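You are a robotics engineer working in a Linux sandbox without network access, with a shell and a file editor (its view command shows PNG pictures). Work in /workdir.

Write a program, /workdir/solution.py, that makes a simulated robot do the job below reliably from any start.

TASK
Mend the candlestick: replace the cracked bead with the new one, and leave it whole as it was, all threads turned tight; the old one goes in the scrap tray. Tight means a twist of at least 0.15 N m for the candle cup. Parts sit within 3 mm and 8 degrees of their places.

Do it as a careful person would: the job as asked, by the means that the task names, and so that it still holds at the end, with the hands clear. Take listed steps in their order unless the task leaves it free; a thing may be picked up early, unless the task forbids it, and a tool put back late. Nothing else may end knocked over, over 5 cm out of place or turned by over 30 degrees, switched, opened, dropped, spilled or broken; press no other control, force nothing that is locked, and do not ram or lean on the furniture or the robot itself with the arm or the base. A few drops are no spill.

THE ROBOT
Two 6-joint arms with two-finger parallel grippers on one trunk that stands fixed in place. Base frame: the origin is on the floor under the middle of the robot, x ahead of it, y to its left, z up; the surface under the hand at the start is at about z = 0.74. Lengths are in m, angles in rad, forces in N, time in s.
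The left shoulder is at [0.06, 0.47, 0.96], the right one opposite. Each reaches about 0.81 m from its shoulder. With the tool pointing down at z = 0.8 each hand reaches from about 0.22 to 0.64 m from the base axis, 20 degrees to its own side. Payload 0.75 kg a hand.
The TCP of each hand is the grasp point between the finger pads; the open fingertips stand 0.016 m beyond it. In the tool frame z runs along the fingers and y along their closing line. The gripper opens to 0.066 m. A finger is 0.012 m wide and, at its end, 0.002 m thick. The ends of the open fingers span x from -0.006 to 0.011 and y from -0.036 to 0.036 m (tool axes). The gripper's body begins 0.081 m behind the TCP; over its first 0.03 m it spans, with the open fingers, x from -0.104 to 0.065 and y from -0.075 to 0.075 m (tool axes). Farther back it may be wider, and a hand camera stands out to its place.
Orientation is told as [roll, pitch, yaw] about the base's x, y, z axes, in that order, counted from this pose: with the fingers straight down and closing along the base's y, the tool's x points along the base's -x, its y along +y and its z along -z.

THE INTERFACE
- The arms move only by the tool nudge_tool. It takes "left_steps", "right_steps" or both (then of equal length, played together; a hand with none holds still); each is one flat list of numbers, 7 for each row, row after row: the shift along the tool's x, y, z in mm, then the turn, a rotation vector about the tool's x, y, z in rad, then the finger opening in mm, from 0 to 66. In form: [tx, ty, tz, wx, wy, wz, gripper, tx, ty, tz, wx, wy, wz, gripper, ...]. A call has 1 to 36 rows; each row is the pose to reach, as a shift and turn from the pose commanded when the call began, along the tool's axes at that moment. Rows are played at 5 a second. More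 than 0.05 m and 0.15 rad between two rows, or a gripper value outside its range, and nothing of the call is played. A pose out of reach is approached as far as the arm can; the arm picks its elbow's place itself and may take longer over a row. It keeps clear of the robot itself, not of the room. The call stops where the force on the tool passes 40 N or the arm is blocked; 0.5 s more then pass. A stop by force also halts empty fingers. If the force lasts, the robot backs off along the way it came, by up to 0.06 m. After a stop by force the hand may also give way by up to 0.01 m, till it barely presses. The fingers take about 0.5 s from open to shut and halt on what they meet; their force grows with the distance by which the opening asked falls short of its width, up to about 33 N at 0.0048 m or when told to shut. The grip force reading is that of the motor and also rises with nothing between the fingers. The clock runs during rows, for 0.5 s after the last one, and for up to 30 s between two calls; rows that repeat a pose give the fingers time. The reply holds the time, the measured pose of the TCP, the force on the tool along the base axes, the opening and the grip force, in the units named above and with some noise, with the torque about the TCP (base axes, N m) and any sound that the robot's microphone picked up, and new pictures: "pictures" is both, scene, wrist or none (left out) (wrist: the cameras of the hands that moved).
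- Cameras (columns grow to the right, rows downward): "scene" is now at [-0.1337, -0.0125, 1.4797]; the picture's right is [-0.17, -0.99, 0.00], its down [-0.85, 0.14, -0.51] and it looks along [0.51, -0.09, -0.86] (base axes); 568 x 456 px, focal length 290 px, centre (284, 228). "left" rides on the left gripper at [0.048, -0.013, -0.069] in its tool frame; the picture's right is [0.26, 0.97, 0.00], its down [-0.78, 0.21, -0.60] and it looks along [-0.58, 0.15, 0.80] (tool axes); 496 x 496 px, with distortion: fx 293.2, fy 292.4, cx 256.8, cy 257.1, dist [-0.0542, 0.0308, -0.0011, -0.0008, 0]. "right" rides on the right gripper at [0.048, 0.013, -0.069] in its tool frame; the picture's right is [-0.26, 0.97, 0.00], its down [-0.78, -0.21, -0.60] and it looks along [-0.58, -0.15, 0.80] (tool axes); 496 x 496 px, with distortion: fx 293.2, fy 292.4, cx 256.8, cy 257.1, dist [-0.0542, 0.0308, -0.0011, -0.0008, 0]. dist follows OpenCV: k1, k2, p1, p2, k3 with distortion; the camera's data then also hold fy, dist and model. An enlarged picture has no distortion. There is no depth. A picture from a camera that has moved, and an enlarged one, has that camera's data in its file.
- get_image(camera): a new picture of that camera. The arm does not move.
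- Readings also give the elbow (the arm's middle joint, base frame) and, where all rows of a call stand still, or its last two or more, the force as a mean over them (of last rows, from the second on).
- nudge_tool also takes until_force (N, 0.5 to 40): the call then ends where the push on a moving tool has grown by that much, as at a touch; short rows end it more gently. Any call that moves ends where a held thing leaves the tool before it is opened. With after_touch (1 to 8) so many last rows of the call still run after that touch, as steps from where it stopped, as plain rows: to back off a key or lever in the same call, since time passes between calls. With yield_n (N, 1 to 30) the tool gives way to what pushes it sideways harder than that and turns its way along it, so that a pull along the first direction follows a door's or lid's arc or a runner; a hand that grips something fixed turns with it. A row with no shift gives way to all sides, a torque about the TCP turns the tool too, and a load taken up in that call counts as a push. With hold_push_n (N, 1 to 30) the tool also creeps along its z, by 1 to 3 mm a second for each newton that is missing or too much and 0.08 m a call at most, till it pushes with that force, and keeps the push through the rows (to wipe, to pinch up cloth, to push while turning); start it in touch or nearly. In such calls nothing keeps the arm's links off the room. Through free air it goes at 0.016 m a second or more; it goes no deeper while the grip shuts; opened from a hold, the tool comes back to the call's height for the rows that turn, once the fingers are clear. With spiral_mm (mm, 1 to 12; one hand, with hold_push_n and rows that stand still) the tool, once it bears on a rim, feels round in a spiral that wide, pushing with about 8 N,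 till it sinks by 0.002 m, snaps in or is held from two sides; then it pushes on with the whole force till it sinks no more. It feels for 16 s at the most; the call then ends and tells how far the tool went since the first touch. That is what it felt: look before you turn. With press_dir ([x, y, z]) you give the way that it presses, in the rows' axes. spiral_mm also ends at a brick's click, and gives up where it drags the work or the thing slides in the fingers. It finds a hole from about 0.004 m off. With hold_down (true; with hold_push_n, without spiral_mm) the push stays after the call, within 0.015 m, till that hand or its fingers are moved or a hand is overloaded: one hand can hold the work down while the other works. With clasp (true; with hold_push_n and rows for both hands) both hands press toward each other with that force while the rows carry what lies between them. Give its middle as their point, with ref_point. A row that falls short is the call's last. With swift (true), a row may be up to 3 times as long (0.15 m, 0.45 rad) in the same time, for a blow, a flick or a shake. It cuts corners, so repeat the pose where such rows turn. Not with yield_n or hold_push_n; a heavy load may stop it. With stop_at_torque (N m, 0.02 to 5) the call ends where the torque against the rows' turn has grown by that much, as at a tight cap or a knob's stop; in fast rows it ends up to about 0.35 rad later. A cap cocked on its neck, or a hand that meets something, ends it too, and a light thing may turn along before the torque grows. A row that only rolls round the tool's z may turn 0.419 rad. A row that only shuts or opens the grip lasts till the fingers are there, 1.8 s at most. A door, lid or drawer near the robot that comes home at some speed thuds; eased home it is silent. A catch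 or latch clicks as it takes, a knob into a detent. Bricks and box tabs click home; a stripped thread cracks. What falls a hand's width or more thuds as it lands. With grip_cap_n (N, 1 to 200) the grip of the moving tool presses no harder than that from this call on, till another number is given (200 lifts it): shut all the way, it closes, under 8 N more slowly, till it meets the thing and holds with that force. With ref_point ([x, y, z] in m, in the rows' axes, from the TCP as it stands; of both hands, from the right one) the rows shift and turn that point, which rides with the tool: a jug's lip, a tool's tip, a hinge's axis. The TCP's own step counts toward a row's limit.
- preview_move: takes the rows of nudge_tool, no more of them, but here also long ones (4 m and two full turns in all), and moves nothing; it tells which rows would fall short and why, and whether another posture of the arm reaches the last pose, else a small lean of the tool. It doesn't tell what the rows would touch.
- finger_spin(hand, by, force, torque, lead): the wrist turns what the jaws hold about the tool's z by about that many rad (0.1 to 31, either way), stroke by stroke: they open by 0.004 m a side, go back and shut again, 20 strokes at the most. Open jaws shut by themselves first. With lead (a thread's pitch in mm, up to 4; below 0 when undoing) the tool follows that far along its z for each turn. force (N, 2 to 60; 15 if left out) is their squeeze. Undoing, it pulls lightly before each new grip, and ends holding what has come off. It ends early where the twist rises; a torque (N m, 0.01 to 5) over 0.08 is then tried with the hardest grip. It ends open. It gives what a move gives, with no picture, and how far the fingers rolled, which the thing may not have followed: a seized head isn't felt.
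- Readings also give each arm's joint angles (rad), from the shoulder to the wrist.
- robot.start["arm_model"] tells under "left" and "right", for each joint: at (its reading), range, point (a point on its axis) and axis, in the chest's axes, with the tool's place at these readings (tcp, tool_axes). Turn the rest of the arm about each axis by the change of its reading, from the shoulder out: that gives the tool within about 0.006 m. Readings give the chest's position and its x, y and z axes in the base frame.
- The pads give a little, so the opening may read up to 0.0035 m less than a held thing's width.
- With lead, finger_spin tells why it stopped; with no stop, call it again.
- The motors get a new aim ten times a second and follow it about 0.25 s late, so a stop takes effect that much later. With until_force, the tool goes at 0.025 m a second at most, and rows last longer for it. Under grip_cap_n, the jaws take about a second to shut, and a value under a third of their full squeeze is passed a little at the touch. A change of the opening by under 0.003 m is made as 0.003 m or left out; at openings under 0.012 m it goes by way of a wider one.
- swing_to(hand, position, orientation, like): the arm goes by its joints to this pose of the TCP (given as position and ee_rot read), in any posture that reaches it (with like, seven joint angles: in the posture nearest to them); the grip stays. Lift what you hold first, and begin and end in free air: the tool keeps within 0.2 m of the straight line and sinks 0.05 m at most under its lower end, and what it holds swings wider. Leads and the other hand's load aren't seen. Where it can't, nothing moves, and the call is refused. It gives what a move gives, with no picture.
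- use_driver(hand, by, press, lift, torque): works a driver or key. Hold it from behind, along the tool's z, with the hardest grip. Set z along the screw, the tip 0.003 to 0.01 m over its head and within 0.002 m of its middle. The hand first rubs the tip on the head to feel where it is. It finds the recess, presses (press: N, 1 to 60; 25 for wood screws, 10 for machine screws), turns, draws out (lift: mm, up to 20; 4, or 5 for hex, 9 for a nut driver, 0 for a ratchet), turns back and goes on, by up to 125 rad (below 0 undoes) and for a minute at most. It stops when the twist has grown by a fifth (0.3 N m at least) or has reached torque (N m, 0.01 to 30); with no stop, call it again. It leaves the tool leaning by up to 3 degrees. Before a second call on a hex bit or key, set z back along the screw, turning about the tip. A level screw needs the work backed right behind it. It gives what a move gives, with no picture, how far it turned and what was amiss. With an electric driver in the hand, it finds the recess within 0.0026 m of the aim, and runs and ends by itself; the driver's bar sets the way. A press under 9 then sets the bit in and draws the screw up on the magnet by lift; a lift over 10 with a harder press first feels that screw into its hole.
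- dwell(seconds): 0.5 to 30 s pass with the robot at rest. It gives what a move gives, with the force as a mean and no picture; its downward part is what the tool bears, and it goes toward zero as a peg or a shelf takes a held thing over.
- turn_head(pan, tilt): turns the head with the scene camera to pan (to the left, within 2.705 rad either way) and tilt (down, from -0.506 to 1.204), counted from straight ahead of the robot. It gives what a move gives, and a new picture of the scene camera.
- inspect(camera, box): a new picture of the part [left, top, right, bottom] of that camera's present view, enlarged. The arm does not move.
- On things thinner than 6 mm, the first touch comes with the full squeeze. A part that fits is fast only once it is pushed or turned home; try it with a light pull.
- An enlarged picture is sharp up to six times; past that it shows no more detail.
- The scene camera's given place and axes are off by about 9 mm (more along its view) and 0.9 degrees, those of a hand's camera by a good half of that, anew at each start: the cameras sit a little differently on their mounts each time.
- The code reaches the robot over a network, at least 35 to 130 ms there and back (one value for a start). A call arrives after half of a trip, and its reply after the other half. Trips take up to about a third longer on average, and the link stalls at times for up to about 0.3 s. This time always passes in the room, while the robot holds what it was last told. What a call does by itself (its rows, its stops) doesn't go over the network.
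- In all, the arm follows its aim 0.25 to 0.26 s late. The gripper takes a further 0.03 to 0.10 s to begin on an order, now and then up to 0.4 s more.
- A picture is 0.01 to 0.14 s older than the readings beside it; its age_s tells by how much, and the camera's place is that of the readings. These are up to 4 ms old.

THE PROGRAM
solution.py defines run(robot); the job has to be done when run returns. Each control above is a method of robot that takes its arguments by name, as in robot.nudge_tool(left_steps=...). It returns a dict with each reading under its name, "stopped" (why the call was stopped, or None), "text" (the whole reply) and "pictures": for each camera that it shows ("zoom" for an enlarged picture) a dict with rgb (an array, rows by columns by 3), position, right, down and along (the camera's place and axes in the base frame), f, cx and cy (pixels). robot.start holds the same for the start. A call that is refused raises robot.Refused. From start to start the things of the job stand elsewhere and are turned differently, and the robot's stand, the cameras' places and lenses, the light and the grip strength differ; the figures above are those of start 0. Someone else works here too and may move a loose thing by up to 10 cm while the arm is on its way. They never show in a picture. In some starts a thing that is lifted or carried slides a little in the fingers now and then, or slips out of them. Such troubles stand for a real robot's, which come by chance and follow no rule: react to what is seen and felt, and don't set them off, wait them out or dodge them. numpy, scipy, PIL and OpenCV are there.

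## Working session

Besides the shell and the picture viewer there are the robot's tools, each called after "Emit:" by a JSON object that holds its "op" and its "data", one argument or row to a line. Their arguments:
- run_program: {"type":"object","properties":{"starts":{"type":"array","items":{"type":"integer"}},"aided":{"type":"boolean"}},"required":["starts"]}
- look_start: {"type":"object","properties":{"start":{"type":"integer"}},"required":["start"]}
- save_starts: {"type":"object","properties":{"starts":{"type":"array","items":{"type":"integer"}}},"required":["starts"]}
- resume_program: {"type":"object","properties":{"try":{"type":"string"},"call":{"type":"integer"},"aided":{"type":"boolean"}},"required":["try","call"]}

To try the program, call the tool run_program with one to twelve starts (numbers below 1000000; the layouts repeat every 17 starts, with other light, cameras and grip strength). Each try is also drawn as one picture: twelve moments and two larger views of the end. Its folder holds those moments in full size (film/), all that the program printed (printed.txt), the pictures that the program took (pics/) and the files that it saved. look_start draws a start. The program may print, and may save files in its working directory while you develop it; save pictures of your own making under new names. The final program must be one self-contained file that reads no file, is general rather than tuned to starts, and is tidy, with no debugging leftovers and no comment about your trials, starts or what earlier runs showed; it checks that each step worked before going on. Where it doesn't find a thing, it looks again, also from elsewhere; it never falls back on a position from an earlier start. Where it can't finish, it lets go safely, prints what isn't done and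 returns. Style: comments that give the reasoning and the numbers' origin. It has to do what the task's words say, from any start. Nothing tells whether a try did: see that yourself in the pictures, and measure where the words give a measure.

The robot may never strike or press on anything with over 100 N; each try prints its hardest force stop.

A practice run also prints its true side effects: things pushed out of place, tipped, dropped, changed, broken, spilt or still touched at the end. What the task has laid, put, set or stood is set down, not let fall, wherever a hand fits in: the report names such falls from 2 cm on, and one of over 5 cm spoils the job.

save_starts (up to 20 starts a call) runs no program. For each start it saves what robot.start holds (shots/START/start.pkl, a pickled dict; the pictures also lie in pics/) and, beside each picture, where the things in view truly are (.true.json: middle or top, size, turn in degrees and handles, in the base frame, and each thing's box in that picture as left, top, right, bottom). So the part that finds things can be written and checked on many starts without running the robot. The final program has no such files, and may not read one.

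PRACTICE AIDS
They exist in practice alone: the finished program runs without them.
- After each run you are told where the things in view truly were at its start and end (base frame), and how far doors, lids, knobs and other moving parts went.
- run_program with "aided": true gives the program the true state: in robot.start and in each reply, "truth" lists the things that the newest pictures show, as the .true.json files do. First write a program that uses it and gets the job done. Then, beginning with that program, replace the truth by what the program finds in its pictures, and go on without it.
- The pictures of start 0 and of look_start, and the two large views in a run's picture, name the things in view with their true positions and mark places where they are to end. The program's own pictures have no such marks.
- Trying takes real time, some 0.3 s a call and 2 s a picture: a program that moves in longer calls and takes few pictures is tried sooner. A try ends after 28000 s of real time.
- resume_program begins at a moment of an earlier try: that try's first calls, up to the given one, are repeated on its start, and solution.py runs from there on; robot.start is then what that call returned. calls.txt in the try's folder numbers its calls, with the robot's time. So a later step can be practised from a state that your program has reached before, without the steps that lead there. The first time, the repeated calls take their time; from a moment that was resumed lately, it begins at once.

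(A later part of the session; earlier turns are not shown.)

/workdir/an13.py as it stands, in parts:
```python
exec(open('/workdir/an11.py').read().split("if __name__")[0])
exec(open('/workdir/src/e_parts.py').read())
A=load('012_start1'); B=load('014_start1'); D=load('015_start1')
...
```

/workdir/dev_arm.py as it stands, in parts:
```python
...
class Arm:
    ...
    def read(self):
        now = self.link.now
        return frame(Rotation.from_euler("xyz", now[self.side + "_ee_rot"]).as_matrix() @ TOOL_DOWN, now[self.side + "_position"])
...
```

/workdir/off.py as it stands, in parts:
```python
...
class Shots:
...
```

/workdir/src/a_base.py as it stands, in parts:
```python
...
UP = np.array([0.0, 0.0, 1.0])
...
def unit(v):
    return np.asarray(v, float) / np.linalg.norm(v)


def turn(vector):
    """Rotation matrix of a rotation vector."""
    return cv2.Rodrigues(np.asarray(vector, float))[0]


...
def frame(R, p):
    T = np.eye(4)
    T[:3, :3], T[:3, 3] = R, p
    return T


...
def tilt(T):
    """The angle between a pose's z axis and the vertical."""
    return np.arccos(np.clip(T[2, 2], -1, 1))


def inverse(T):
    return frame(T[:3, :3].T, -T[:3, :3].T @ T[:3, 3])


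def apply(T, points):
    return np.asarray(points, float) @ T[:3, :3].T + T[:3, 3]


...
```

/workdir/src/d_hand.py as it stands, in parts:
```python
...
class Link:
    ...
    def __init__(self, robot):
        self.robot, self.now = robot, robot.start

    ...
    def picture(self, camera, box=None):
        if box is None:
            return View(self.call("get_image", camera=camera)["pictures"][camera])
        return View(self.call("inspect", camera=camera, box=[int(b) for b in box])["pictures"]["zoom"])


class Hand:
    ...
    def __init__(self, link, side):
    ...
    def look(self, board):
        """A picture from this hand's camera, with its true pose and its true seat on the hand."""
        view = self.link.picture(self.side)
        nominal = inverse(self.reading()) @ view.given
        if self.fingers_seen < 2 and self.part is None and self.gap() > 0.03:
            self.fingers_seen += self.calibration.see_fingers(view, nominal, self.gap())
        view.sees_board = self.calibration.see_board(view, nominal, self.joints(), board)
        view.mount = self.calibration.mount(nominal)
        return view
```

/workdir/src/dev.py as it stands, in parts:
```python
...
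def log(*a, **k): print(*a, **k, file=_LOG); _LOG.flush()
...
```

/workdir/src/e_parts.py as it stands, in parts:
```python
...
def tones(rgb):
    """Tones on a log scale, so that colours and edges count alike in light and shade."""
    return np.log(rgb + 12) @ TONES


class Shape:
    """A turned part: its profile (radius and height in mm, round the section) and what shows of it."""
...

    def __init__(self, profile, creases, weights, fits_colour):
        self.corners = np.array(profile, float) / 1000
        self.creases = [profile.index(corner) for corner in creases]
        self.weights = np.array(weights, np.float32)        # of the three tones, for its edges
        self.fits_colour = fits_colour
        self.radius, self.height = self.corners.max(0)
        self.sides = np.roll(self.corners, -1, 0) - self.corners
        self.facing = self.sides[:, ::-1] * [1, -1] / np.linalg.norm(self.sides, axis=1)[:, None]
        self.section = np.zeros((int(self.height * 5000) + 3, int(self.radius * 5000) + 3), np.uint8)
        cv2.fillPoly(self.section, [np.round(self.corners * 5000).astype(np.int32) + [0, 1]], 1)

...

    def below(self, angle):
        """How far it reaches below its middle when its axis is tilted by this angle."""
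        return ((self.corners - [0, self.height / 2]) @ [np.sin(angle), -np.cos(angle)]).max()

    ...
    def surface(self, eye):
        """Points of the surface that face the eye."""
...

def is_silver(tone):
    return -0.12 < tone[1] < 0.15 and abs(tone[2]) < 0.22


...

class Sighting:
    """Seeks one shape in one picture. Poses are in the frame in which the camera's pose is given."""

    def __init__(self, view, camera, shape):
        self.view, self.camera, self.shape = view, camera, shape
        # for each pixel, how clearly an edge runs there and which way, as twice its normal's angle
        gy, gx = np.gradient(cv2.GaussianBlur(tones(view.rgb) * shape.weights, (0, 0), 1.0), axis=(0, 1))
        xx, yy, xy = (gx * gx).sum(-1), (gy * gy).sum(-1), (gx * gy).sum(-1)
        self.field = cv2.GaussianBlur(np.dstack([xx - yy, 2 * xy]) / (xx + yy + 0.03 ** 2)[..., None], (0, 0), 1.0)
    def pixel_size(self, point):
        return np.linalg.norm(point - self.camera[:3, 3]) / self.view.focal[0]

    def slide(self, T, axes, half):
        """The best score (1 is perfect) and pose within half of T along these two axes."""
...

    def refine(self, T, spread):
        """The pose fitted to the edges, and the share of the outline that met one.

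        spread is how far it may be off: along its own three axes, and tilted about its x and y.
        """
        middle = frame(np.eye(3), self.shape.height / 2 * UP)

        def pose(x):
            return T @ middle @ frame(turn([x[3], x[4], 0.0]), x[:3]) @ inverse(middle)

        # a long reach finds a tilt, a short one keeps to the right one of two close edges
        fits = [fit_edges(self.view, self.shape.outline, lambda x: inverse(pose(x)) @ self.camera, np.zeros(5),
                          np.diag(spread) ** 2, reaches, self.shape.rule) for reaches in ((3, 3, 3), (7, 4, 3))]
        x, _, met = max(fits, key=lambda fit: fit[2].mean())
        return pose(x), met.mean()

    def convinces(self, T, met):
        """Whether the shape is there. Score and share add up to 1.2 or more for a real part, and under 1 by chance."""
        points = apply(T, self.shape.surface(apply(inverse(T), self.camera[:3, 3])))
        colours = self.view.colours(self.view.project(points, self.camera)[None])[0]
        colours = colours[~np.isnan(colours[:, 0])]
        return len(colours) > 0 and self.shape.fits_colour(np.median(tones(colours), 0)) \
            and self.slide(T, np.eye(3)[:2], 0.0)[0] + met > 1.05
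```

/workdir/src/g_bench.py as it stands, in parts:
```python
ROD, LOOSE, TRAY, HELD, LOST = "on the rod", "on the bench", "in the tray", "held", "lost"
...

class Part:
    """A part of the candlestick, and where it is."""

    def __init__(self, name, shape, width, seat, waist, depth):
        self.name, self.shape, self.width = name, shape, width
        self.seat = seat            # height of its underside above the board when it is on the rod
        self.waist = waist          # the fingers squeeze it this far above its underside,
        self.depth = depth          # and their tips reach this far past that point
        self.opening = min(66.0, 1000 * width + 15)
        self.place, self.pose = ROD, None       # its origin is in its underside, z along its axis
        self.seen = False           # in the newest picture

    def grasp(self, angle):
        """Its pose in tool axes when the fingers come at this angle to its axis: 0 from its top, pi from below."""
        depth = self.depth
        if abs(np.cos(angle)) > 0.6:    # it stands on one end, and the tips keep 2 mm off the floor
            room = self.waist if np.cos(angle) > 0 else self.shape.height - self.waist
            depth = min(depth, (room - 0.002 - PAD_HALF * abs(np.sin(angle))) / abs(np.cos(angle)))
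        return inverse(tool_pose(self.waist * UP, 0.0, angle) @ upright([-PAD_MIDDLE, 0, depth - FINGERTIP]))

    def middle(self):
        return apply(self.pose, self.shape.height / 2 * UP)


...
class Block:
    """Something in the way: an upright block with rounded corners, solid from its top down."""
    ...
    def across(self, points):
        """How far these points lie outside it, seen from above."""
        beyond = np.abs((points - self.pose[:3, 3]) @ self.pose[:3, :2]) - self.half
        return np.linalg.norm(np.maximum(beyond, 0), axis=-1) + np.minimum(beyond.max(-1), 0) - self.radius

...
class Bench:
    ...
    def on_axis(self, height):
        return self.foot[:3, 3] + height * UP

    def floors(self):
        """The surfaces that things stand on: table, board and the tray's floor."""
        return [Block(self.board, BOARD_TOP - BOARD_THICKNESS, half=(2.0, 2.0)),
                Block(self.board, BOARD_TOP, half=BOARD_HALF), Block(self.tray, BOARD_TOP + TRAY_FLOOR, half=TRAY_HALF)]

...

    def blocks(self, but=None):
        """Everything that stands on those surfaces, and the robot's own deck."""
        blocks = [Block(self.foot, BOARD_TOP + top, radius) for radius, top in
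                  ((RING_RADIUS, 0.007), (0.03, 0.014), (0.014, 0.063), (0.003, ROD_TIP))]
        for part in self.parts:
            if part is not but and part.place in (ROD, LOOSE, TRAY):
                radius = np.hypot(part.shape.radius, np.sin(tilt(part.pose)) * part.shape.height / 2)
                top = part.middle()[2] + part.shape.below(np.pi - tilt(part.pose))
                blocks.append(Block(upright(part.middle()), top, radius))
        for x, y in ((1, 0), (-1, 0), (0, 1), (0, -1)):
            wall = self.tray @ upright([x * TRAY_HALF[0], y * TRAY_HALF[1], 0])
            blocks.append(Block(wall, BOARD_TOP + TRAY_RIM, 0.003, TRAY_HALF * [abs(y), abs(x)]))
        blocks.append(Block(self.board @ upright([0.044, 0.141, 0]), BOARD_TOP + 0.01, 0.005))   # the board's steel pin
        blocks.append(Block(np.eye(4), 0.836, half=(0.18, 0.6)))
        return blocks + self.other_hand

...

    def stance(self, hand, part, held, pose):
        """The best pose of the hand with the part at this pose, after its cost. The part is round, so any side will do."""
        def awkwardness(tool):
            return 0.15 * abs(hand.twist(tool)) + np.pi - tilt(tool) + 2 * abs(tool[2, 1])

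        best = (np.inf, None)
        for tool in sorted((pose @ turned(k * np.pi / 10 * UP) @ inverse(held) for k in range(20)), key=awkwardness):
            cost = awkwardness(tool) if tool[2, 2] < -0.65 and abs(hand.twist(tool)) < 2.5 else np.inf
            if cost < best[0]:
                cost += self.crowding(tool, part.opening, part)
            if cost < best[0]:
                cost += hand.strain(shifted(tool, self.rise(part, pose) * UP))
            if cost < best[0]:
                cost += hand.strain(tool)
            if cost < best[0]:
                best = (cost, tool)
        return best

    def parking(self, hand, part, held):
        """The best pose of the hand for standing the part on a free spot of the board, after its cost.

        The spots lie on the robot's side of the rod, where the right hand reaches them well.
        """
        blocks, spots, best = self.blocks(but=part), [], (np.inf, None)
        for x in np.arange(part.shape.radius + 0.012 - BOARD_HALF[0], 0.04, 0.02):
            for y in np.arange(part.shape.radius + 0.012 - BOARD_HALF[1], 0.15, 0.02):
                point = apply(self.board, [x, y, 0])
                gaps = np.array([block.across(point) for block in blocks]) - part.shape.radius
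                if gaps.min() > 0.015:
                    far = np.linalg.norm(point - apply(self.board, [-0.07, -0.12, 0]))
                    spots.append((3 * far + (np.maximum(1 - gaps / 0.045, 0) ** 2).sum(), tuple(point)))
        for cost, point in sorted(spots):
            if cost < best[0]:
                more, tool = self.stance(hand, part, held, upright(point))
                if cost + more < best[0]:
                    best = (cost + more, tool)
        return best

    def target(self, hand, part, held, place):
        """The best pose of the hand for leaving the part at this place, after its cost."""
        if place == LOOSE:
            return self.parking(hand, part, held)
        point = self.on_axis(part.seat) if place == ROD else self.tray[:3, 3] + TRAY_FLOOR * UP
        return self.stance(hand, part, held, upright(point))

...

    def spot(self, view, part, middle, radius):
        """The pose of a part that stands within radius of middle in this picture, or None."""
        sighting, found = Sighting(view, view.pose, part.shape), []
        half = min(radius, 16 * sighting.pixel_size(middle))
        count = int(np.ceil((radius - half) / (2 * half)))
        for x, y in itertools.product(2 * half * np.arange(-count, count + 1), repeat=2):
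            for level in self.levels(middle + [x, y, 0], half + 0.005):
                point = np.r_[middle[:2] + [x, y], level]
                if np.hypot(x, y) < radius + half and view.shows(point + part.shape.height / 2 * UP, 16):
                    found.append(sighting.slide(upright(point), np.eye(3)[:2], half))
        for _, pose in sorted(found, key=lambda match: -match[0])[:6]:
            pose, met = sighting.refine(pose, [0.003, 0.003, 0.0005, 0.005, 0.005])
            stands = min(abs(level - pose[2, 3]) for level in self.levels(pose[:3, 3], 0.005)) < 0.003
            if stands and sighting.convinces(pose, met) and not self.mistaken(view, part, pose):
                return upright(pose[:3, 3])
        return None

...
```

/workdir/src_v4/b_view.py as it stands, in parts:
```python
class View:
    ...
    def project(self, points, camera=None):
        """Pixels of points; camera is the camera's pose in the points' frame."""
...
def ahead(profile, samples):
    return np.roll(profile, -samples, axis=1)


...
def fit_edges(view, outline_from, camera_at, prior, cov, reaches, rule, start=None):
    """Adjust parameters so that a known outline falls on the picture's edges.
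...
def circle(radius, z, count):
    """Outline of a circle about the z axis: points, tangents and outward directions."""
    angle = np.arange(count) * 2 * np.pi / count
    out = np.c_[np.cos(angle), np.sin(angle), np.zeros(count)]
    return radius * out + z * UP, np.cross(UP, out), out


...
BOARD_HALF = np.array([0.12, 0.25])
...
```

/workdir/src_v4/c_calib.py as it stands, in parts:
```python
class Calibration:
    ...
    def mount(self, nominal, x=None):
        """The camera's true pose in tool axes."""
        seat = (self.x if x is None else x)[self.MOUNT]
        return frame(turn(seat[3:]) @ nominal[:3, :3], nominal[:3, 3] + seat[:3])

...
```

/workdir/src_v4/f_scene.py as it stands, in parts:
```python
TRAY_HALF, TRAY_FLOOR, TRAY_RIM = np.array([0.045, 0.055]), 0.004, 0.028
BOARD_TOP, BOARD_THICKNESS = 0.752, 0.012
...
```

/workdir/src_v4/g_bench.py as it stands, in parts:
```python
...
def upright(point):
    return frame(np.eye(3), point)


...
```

```bash
cd /workdir; python3 - <<'E'
def sub(path, old, new, cnt=1):
    s=open(path).read(); assert old in s, (path, old); open(path,'w').write(s.replace(old,new,cnt))
def between(path, a, b, new):
    s=open(path).read(); i=s.index(a); k=s.index(b,i) if b else len(s); open(path,'w').write(s[:i]+new+s[k:])
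e='src/e_parts.py'; g='src/g_bench.py'; d='src/d_hand.py'
sub(e,'''    def __init__(self, profile, creases, weights, fits_colour):
''','''    def __init__(self, profile, creases, weights, fits_colour, telltale=None):
''')
sub(e,'''        self.fits_colour = fits_colour
''','''        self.fits_colour = fits_colour
        self.telltale = telltale        # radius and height (mm) of a sharp edge that only one end has
''')
sub(e,'''    def below(self, angle):''','''    def posed(self, R, middle):
        return frame(R, middle - self.height / 2 * R[:, 2])

    def middle(self, T):
        return apply(T, self.height / 2 * UP)

    def below(self, angle):''')
between(e,'def is_silver','class Sighting','''def is_silver(light, red, yellow):
    return (red > -0.12) & (red < 0.15) & (np.abs(yellow) < 0.22)


def is_gilt(light, red, yellow):
    return (yellow > 0.35) & (red > 0) & (red < 0.7 * yellow)


def is_green(light, red, yellow):
    return red < -0.35


# Profiles as measured in enlarged pictures from the side and from both ends. Holes are drawn blind,
# since their far ends make no clear edge. The foot comes with its stem, lower collar and rod.
CUP = Shape([(3, 0), (9, 0), (9, 7.5), (13.5, 12.5), (13.5, 34), (15, 37), (15, 38), (11, 38), (11, 18.5),
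             (0, 18.5), (0, 12), (3, 12)], [(3, 0), (9, 0), (15, 38), (11, 38)], (1, 2, 2), is_silver)
PAN = Shape([(3.6, 0), (11.8, 0), (24, 2), (28, 4.5), (28, 11), (26.8, 11), (26.3, 5), (13, 3), (12, 4), (4.5, 4),
             (3.6, 3.2), (3.6, 1), (0, 1), (0, 0.5), (3.6, 0.5)], [(3.6, 0), (11.8, 0), (12, 4), (4.5, 4)],
            (1, 2, 2), is_silver, (26.7, 11))
COLLAR = Shape([(3.6, 0.8), (4.5, 0), (8.5, 0), (13.1, 2), (13.1, 7), (8.5, 9), (4.5, 9), (3.6, 8.2), (3.6, 5), (0, 5),
                (0, 4), (3.6, 4)], [(3.6, 0.8), (3.6, 8.2)], (0.4, 2, 2), is_gilt, (9, 0))
BEAD = Shape([(3.6, 0.8), (4.5, 0), (11.5, 0), (13.2, 1.2), (14.2, 3), (15.1, 5.5), (15.8, 9.5), (16, 13), (15.8, 16.5),
              (15.1, 20.5), (14.2, 23), (13.2, 24.8), (11.5, 26), (4.5, 26), (3.6, 25.2), (3.6, 14), (0, 14), (0, 12),
              (3.6, 12)], [(3.6, 0.8), (3.6, 25.2)], (0.4, 2, 1), is_green, (12.6, 0))
FOOT = Shape([(0, 0), (42, 0), (42, 3), (38.1, 6), (19, 13), (13, 21), (13, 24), (11.5, 24), (11.5, 54), (13.1, 56),
              (13.1, 61), (8.5, 63), (3, 63), (3, 112), (2.1, 113), (0, 113)], [(38.1, 6)], (1, 2, 2), is_silver)


''')
between(e,'    def refine(self',None,'''    def refine(self, T, spread):
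        """The pose fitted to the edges, after its merit: its score plus the share of the outline that met an edge.

        spread is how far it may be off: along its own three axes, and tilted about its x and y.
        """
        def pose(x):
            return self.shape.posed(T[:3, :3] @ turn([x[3], x[4], 0.0]), self.shape.middle(T) + T[:3, :3] @ x[:3])

        # a long reach finds a tilt, a short one keeps to the right one of two close edges
        fits = [fit_edges(self.view, self.shape.outline, lambda x: inverse(pose(x)) @ self.camera, np.zeros(5),
                          np.diag(spread) ** 2, reaches, self.shape.rule) for reaches in ((3, 3, 3), (7, 4, 3))]
        x, _, met = max(fits, key=lambda fit: fit[2].mean())
        return self.merit(pose(x), met.mean()), pose(x)

    def merit(self, T, met):
        points = apply(T, self.shape.surface(apply(inverse(T), self.camera[:3, 3])))
        colours = self.colours(points)
        if len(colours) == 0 or not self.shape.fits_colour(*np.median(colours, 0)):
            return 0.0
        return self.slide(T, np.eye(3)[:2], 0.0)[0] + met

    def colours(self, points):
        """The tones at those of these points that are in the picture."""
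        colours = self.view.colours(self.view.project(points, self.camera)[None])[0]
        return tones(colours[~np.isnan(colours[:, 0])])

    def might_be_near(self, point, half):
        """Whether its colour shows within half of this point, on a level square."""
        steps = np.linspace(-half, half, 7)
        colours = self.colours(point + [[x, y, 0] for x in steps for y in steps])
        return self.shape.fits_colour(*colours.T).sum() >= 5

    def sharpness(self, T):
        """How many times sharper the shading breaks at the telltale edge than just inside it."""
        radius, z = np.array(self.shape.telltale) / 1000
        offsets = np.arange(-60, 21) * 0.00005
        points = apply(T, (radius + offsets)[:, None] * circle(1.0, 0.0, 240)[0][:, None] + z * UP)
        light = np.log(self.view.colours(self.view.project(points, self.camera)).mean(-1) + 12)
        arcs = light.reshape(24, 10, -1).mean(1)
        # a narrow difference less a third of one that is thrice as wide: zero on any even slope
        breaks = np.abs(ahead(arcs, 3) - ahead(arcs, -3) - (ahead(arcs, 9) - ahead(arcs, -9)) / 3)
        at, inside = (np.nanmedian(breaks[:, first:first + 22].max(1)) for first in (49, 15))
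        return at / (inside + 0.005)
''')
sub(e,'class Sighting:','''REAL = 1.05     # the merit of a fit is 1.2 or more where the part is there, and under 1 by chance


class Sighting:''')
sub(g,'return apply(self.pose, self.shape.height / 2 * UP)','return self.shape.middle(self.pose)')
sub(g,'''        self.seen = False           # in the newest picture
''','''        self.seen = False           # in the newest picture
        self.doubtful = False       # it has fallen, and wants a close look before it is taken
        self.turned_over = 0        # times
''')
between(g,'    def floors(self','    def blocks(self','''    def tray_floor(self):
        return Block(self.tray, BOARD_TOP + TRAY_FLOOR, half=TRAY_HALF)

    def floors(self):
        """The surfaces that things stand on, from the lowest up: table, board and the tray's floor."""
        return [Block(self.board, BOARD_TOP - BOARD_THICKNESS, half=(2.0, 2.0)),
                Block(self.board, BOARD_TOP, half=BOARD_HALF), self.tray_floor()]

    def levels(self, point, within):
        """The heights at which something may rest within this distance of the point; the foot's dome is one."""
        heights = []
        for floor in self.floors() + [Block(self.foot, BOARD_TOP + 0.006, 0.038)]:
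            outside = floor.across(point)
            if outside <= within:
                heights = [floor.top] + (heights if outside > -within else [])
        return heights

''')
between(g,'    def parking(self','    def target(self','''    def parking(self, hand, part, held):
        """The best pose of the hand for standing the part on a free spot of the board, after its cost.

        Best are the spots on the robot's side of the rod, where the right hand reaches them well.
        """
        blocks, spots, best = self.blocks(but=part), [], (np.inf, None)
        bounds = BOARD_HALF - part.shape.radius - 0.012
        for x, y in itertools.product(*[np.arange(-bound, bound, 0.02) for bound in bounds]):
            point = apply(self.board, [x, y, 0])
            gaps = np.array([block.across(point) for block in blocks]) - part.shape.radius
            if gaps.min() > 0.015:
                far = np.hypot(x + 0.07, y + 0.12)
                spots.append((3 * far + (np.maximum(1 - gaps / 0.045, 0) ** 2).sum(), tuple(point)))
        for cost, point in sorted(spots):
            if cost < best[0]:
                more, tool = self.stance(hand, part, held, upright(point), best[0] - cost)
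                if tool is not None:
                    best = (cost + more, tool)
        return best

''')
sub(g,'''    def stance(self, hand, part, held, pose):
        """The best pose of the hand with the part at this pose, after its cost. The part is round, so any side will do."""''','''    def stance(self, hand, part, held, pose, limit=np.inf):
        """The best pose of the hand with the part at this pose, after its cost; None if none is under the limit.

        The part is round, so any side of it will do.
        """''')
sub(g,'''        best = (np.inf, None)
        for tool in sorted(''','''        best = (limit, None)
        for tool in sorted(''')
between(g,'    def spot(self',None,'''    def spot(self, view, part, middle, radius, attitudes):
        """The pose of a part that rests within radius of middle in this picture, in one of these attitudes; or None."""
        shape, sighting, matches = part.shape, Sighting(view, view.pose, part.shape), []
        half = min(radius, shape.radius, 16 * sighting.pixel_size(middle))
        count = int(np.ceil((radius - half) / (2 * half)))
        for x, y in itertools.product(2 * half * np.arange(-count, count + 1), repeat=2):
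            point = middle + [x, y, 0]
            for level in self.levels(point, half + 0.005) if np.hypot(x, y) < radius + half else ():
                if sighting.might_be_near(np.r_[point[:2], level + shape.height / 2], half):
                    poses = [shape.posed(R, np.r_[point[:2], level + shape.below(tilt(R))]) for R in attitudes]
                    matches += [sighting.slide(pose, np.eye(3)[:2], half) for pose in poses]
        matches = sorted([match for match in matches if not self.mistaken(view, part, match[1])], key=lambda m: -m[0])
        best = (REAL, None)
        for _, pose in matches[:6 if len(attitudes) == 1 else 16]:
            on_end = np.sin(tilt(pose)) < 0.01
            merit, pose = sighting.refine(pose, [0.003, 0.003, 0.0005, 0.005, 0.005] if on_end else
                                          [0.003, 0.003, 0.003, 0.15, 0.15])
            if on_end:
                pose = shape.posed(UPRIGHT if pose[2, 2] > 0 else INVERTED, shape.middle(pose))
                lowest = shape.middle(pose) - shape.height / 2 * UP
                merit *= min(abs(level - lowest[2]) for level in self.levels(lowest, 0.005)) < 0.003
            else:
                merit -= 0.1        # with its freedom to tilt, any fit does that much better
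            if merit > best[0]:
                best = (merit, pose)
        return best[1]

    def mistaken(self, view, part, pose):
        """Whether something that looks like the part lies on the line of sight to this pose."""
        twins = [other.middle() for other in self.parts
                 if other is not part and other.shape is part.shape and other.place in (ROD, LOOSE, TRAY)]
        twins += [self.on_axis(height) for like, height in ((self.collar, 0.0585), (self.cup, 0.039)) if part is like]
        eye = view.pose[:3, 3]
        sight = unit(part.shape.middle(pose) - eye)
        return any(np.linalg.norm(np.cross(twin - eye, sight)) < 0.8 * part.shape.radius for twin in twins)

    def see_foot(self, view):
        """Update the foot's place within its ring. False if it isn't seen."""
        merit, pose = Sighting(view, view.pose, FOOT).refine(self.foot, [0.001, 0.001, 0.0003, 0.002, 0.002])
        if merit > FOOT_MERIT:      # the pan and cup hide over half of its outline
            self.foot = upright(np.r_[pose[:2, 3], BOARD_TOP])
        return merit > FOOT_MERIT

    def see_on_rod(self, view, part, heights):
        """The pose of a part that is on the rod at about one of these heights, or None."""
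        sighting = Sighting(view, view.pose, part.shape)
        matches = [sighting.slide(upright(self.on_axis(height)), np.eye(3)[:2], 0.002) for height in heights]
        merit, pose = max((sighting.refine(pose, [0.001, 0.001, 0.001, 0.005, 0.005]) for _, pose in matches),
                          key=lambda fit: fit[0])
        return upright(pose[:3, 3]) if merit > REAL else None
''')
sub(g,'''

class Part:''','''FOOT_MERIT = 0.4
UPRIGHT, INVERTED = np.eye(3), turn([0, np.pi, 0])
# how a fallen part may come to rest: on either end, on its side, or propped on something
ATTITUDES = [UPRIGHT, INVERTED] + [turn(2 * np.pi * k / count * UP) @ turn([0, slope, 0]) for slope, count in
                                   ((np.pi / 2, 12), (0.35, 6), (np.pi - 0.35, 6)) for k in range(count)]


class Part:''')
sub(d,'''        view.mount = self.calibration.mount(nominal)
        return view
''','''        view.mount = self.calibration.mount(nominal)
        return view

    def enlarge(self, view, point, half):
        """A new picture of what lies within half of this point, from where the hand took that view."""
        middle, pixels = view.project(point), half * view.focal[0] / np.linalg.norm(point - view.pose[:3, 3])
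        close = self.link.picture(self.side, np.clip([middle - pixels, middle + pixels], 0, len(view.rgb)).ravel())
        close.pose = view.pose @ inverse(view.given) @ close.given
        return close
''')
E
cat > an21.py <<'E'
# merit of the foot, and held fits, on logged shots
exec(open('/workdir/off.py').read())
for run in ('025_start17','025_start26','025_start27','025_start33'):
    S=Shots(run); out=[]
    for k in range(len(S)):
        m=S.S[k]
        if 'foot' not in m or not any(t in m['tag'] for t in ('steady','thread','reach','leave')): continue
        v=S[k]; s=Sighting(v,v.pose,FOOT); me,p=s.refine(m['foot'],[0.001, 0.001, 0.0003, 0.002, 0.002])
        sc=s.slide(p,np.eye(3)[:2],0)[0]
        out.append(f"{k}:{me:.2f}/{sc:.2f}")
    print(run,' '.join(out))
E
python3 an21.py
```

```text
025_start17 9:0.42/0.15 10:0.36/0.16 11:0.67/0.29 12:0.61/0.22 13:0.52/0.19 14:0.64/0.29
025_start26 9:0.82/0.34 10:0.58/0.23 11:0.66/0.21 12:0.62/0.24 13:0.57/0.19 14:0.66/0.22 44:1.31/0.54 45:1.16/0.41 46:1.19/0.48 47:1.27/0.56 51:1.06/0.47 52:1.10/0.48 53:1.11/0.46 54:1.25/0.54 58:0.43/0.17 59:0.67/0.26 60:0.71/0.28 61:0.72/0.30 65:0.62/0.23 66:0.68/0.22 67:0.58/0.21 68:0.72/0.26 69:0.80/0.32 70:0.58/0.21 71:0.55/0.21 72:0.69/0.27 73:0.67/0.23 74:0.63/0.25
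025_start27 9:0.71/0.25 10:0.64/0.20 11:0.62/0.23 12:0.75/0.31 13:0.58/0.21 14:0.65/0.26 40:1.12/0.49 41:0.97/0.40 42:0.81/0.36 44:0.00/0.46 45:1.00/0.40 46:0.79/0.37 48:0.00/0.10 50:0.00/0.08 52:0.00/0.04 54:0.00/0.04 56:0.00/0.03 58:0.00/0.50 59:0.94/0.40 60:0.80/0.36 62:0.00/0.29 63:0.85/0.39 64:0.73/0.32 66:0.00/0.43 67:0.00/0.39 68:0.72/0.33 69:0.00/0.16 73:1.08/0.48 74:1.04/0.42 75:0.99/0.41 76:0.00/0.48 80:0.72/0.28 81:0.50/0.21 83:0.42/0.12 84:0.52/0.20 85:0.51/0.20 86:0.61/0.24 90:0.63/0.27 91:0.62/0.25 92:0.59/0.24 93:0.67/0.28 94:0.71/0.24 95:0.60/0.17 96:0.64/0.23 97:0.67/0.28 98:0.62/0.23 99:0.64/0.26
025_start33 9:0.64/0.27 10:0.54/0.21 11:0.57/0.25 12:0.65/0.31 13:0.52/0.21 14:0.54/0.21 42:1.29/0.60 43:1.13/0.53 44:1.02/0.50 45:0.98/0.43 49:1.12/0.46 50:1.04/0.41 51:1.06/0.49 52:1.16/0.50 56:0.81/0.32 57:0.71/0.29 58:0.88/0.38 59:0.76/0.31 63:0.59/0.23 64:0.65/0.26 65:0.74/0.29 66:0.64/0.29 67:0.71/0.27 68:0.56/0.21 69:0.44/0.16 70:0.67/0.31 71:0.51/0.20
```

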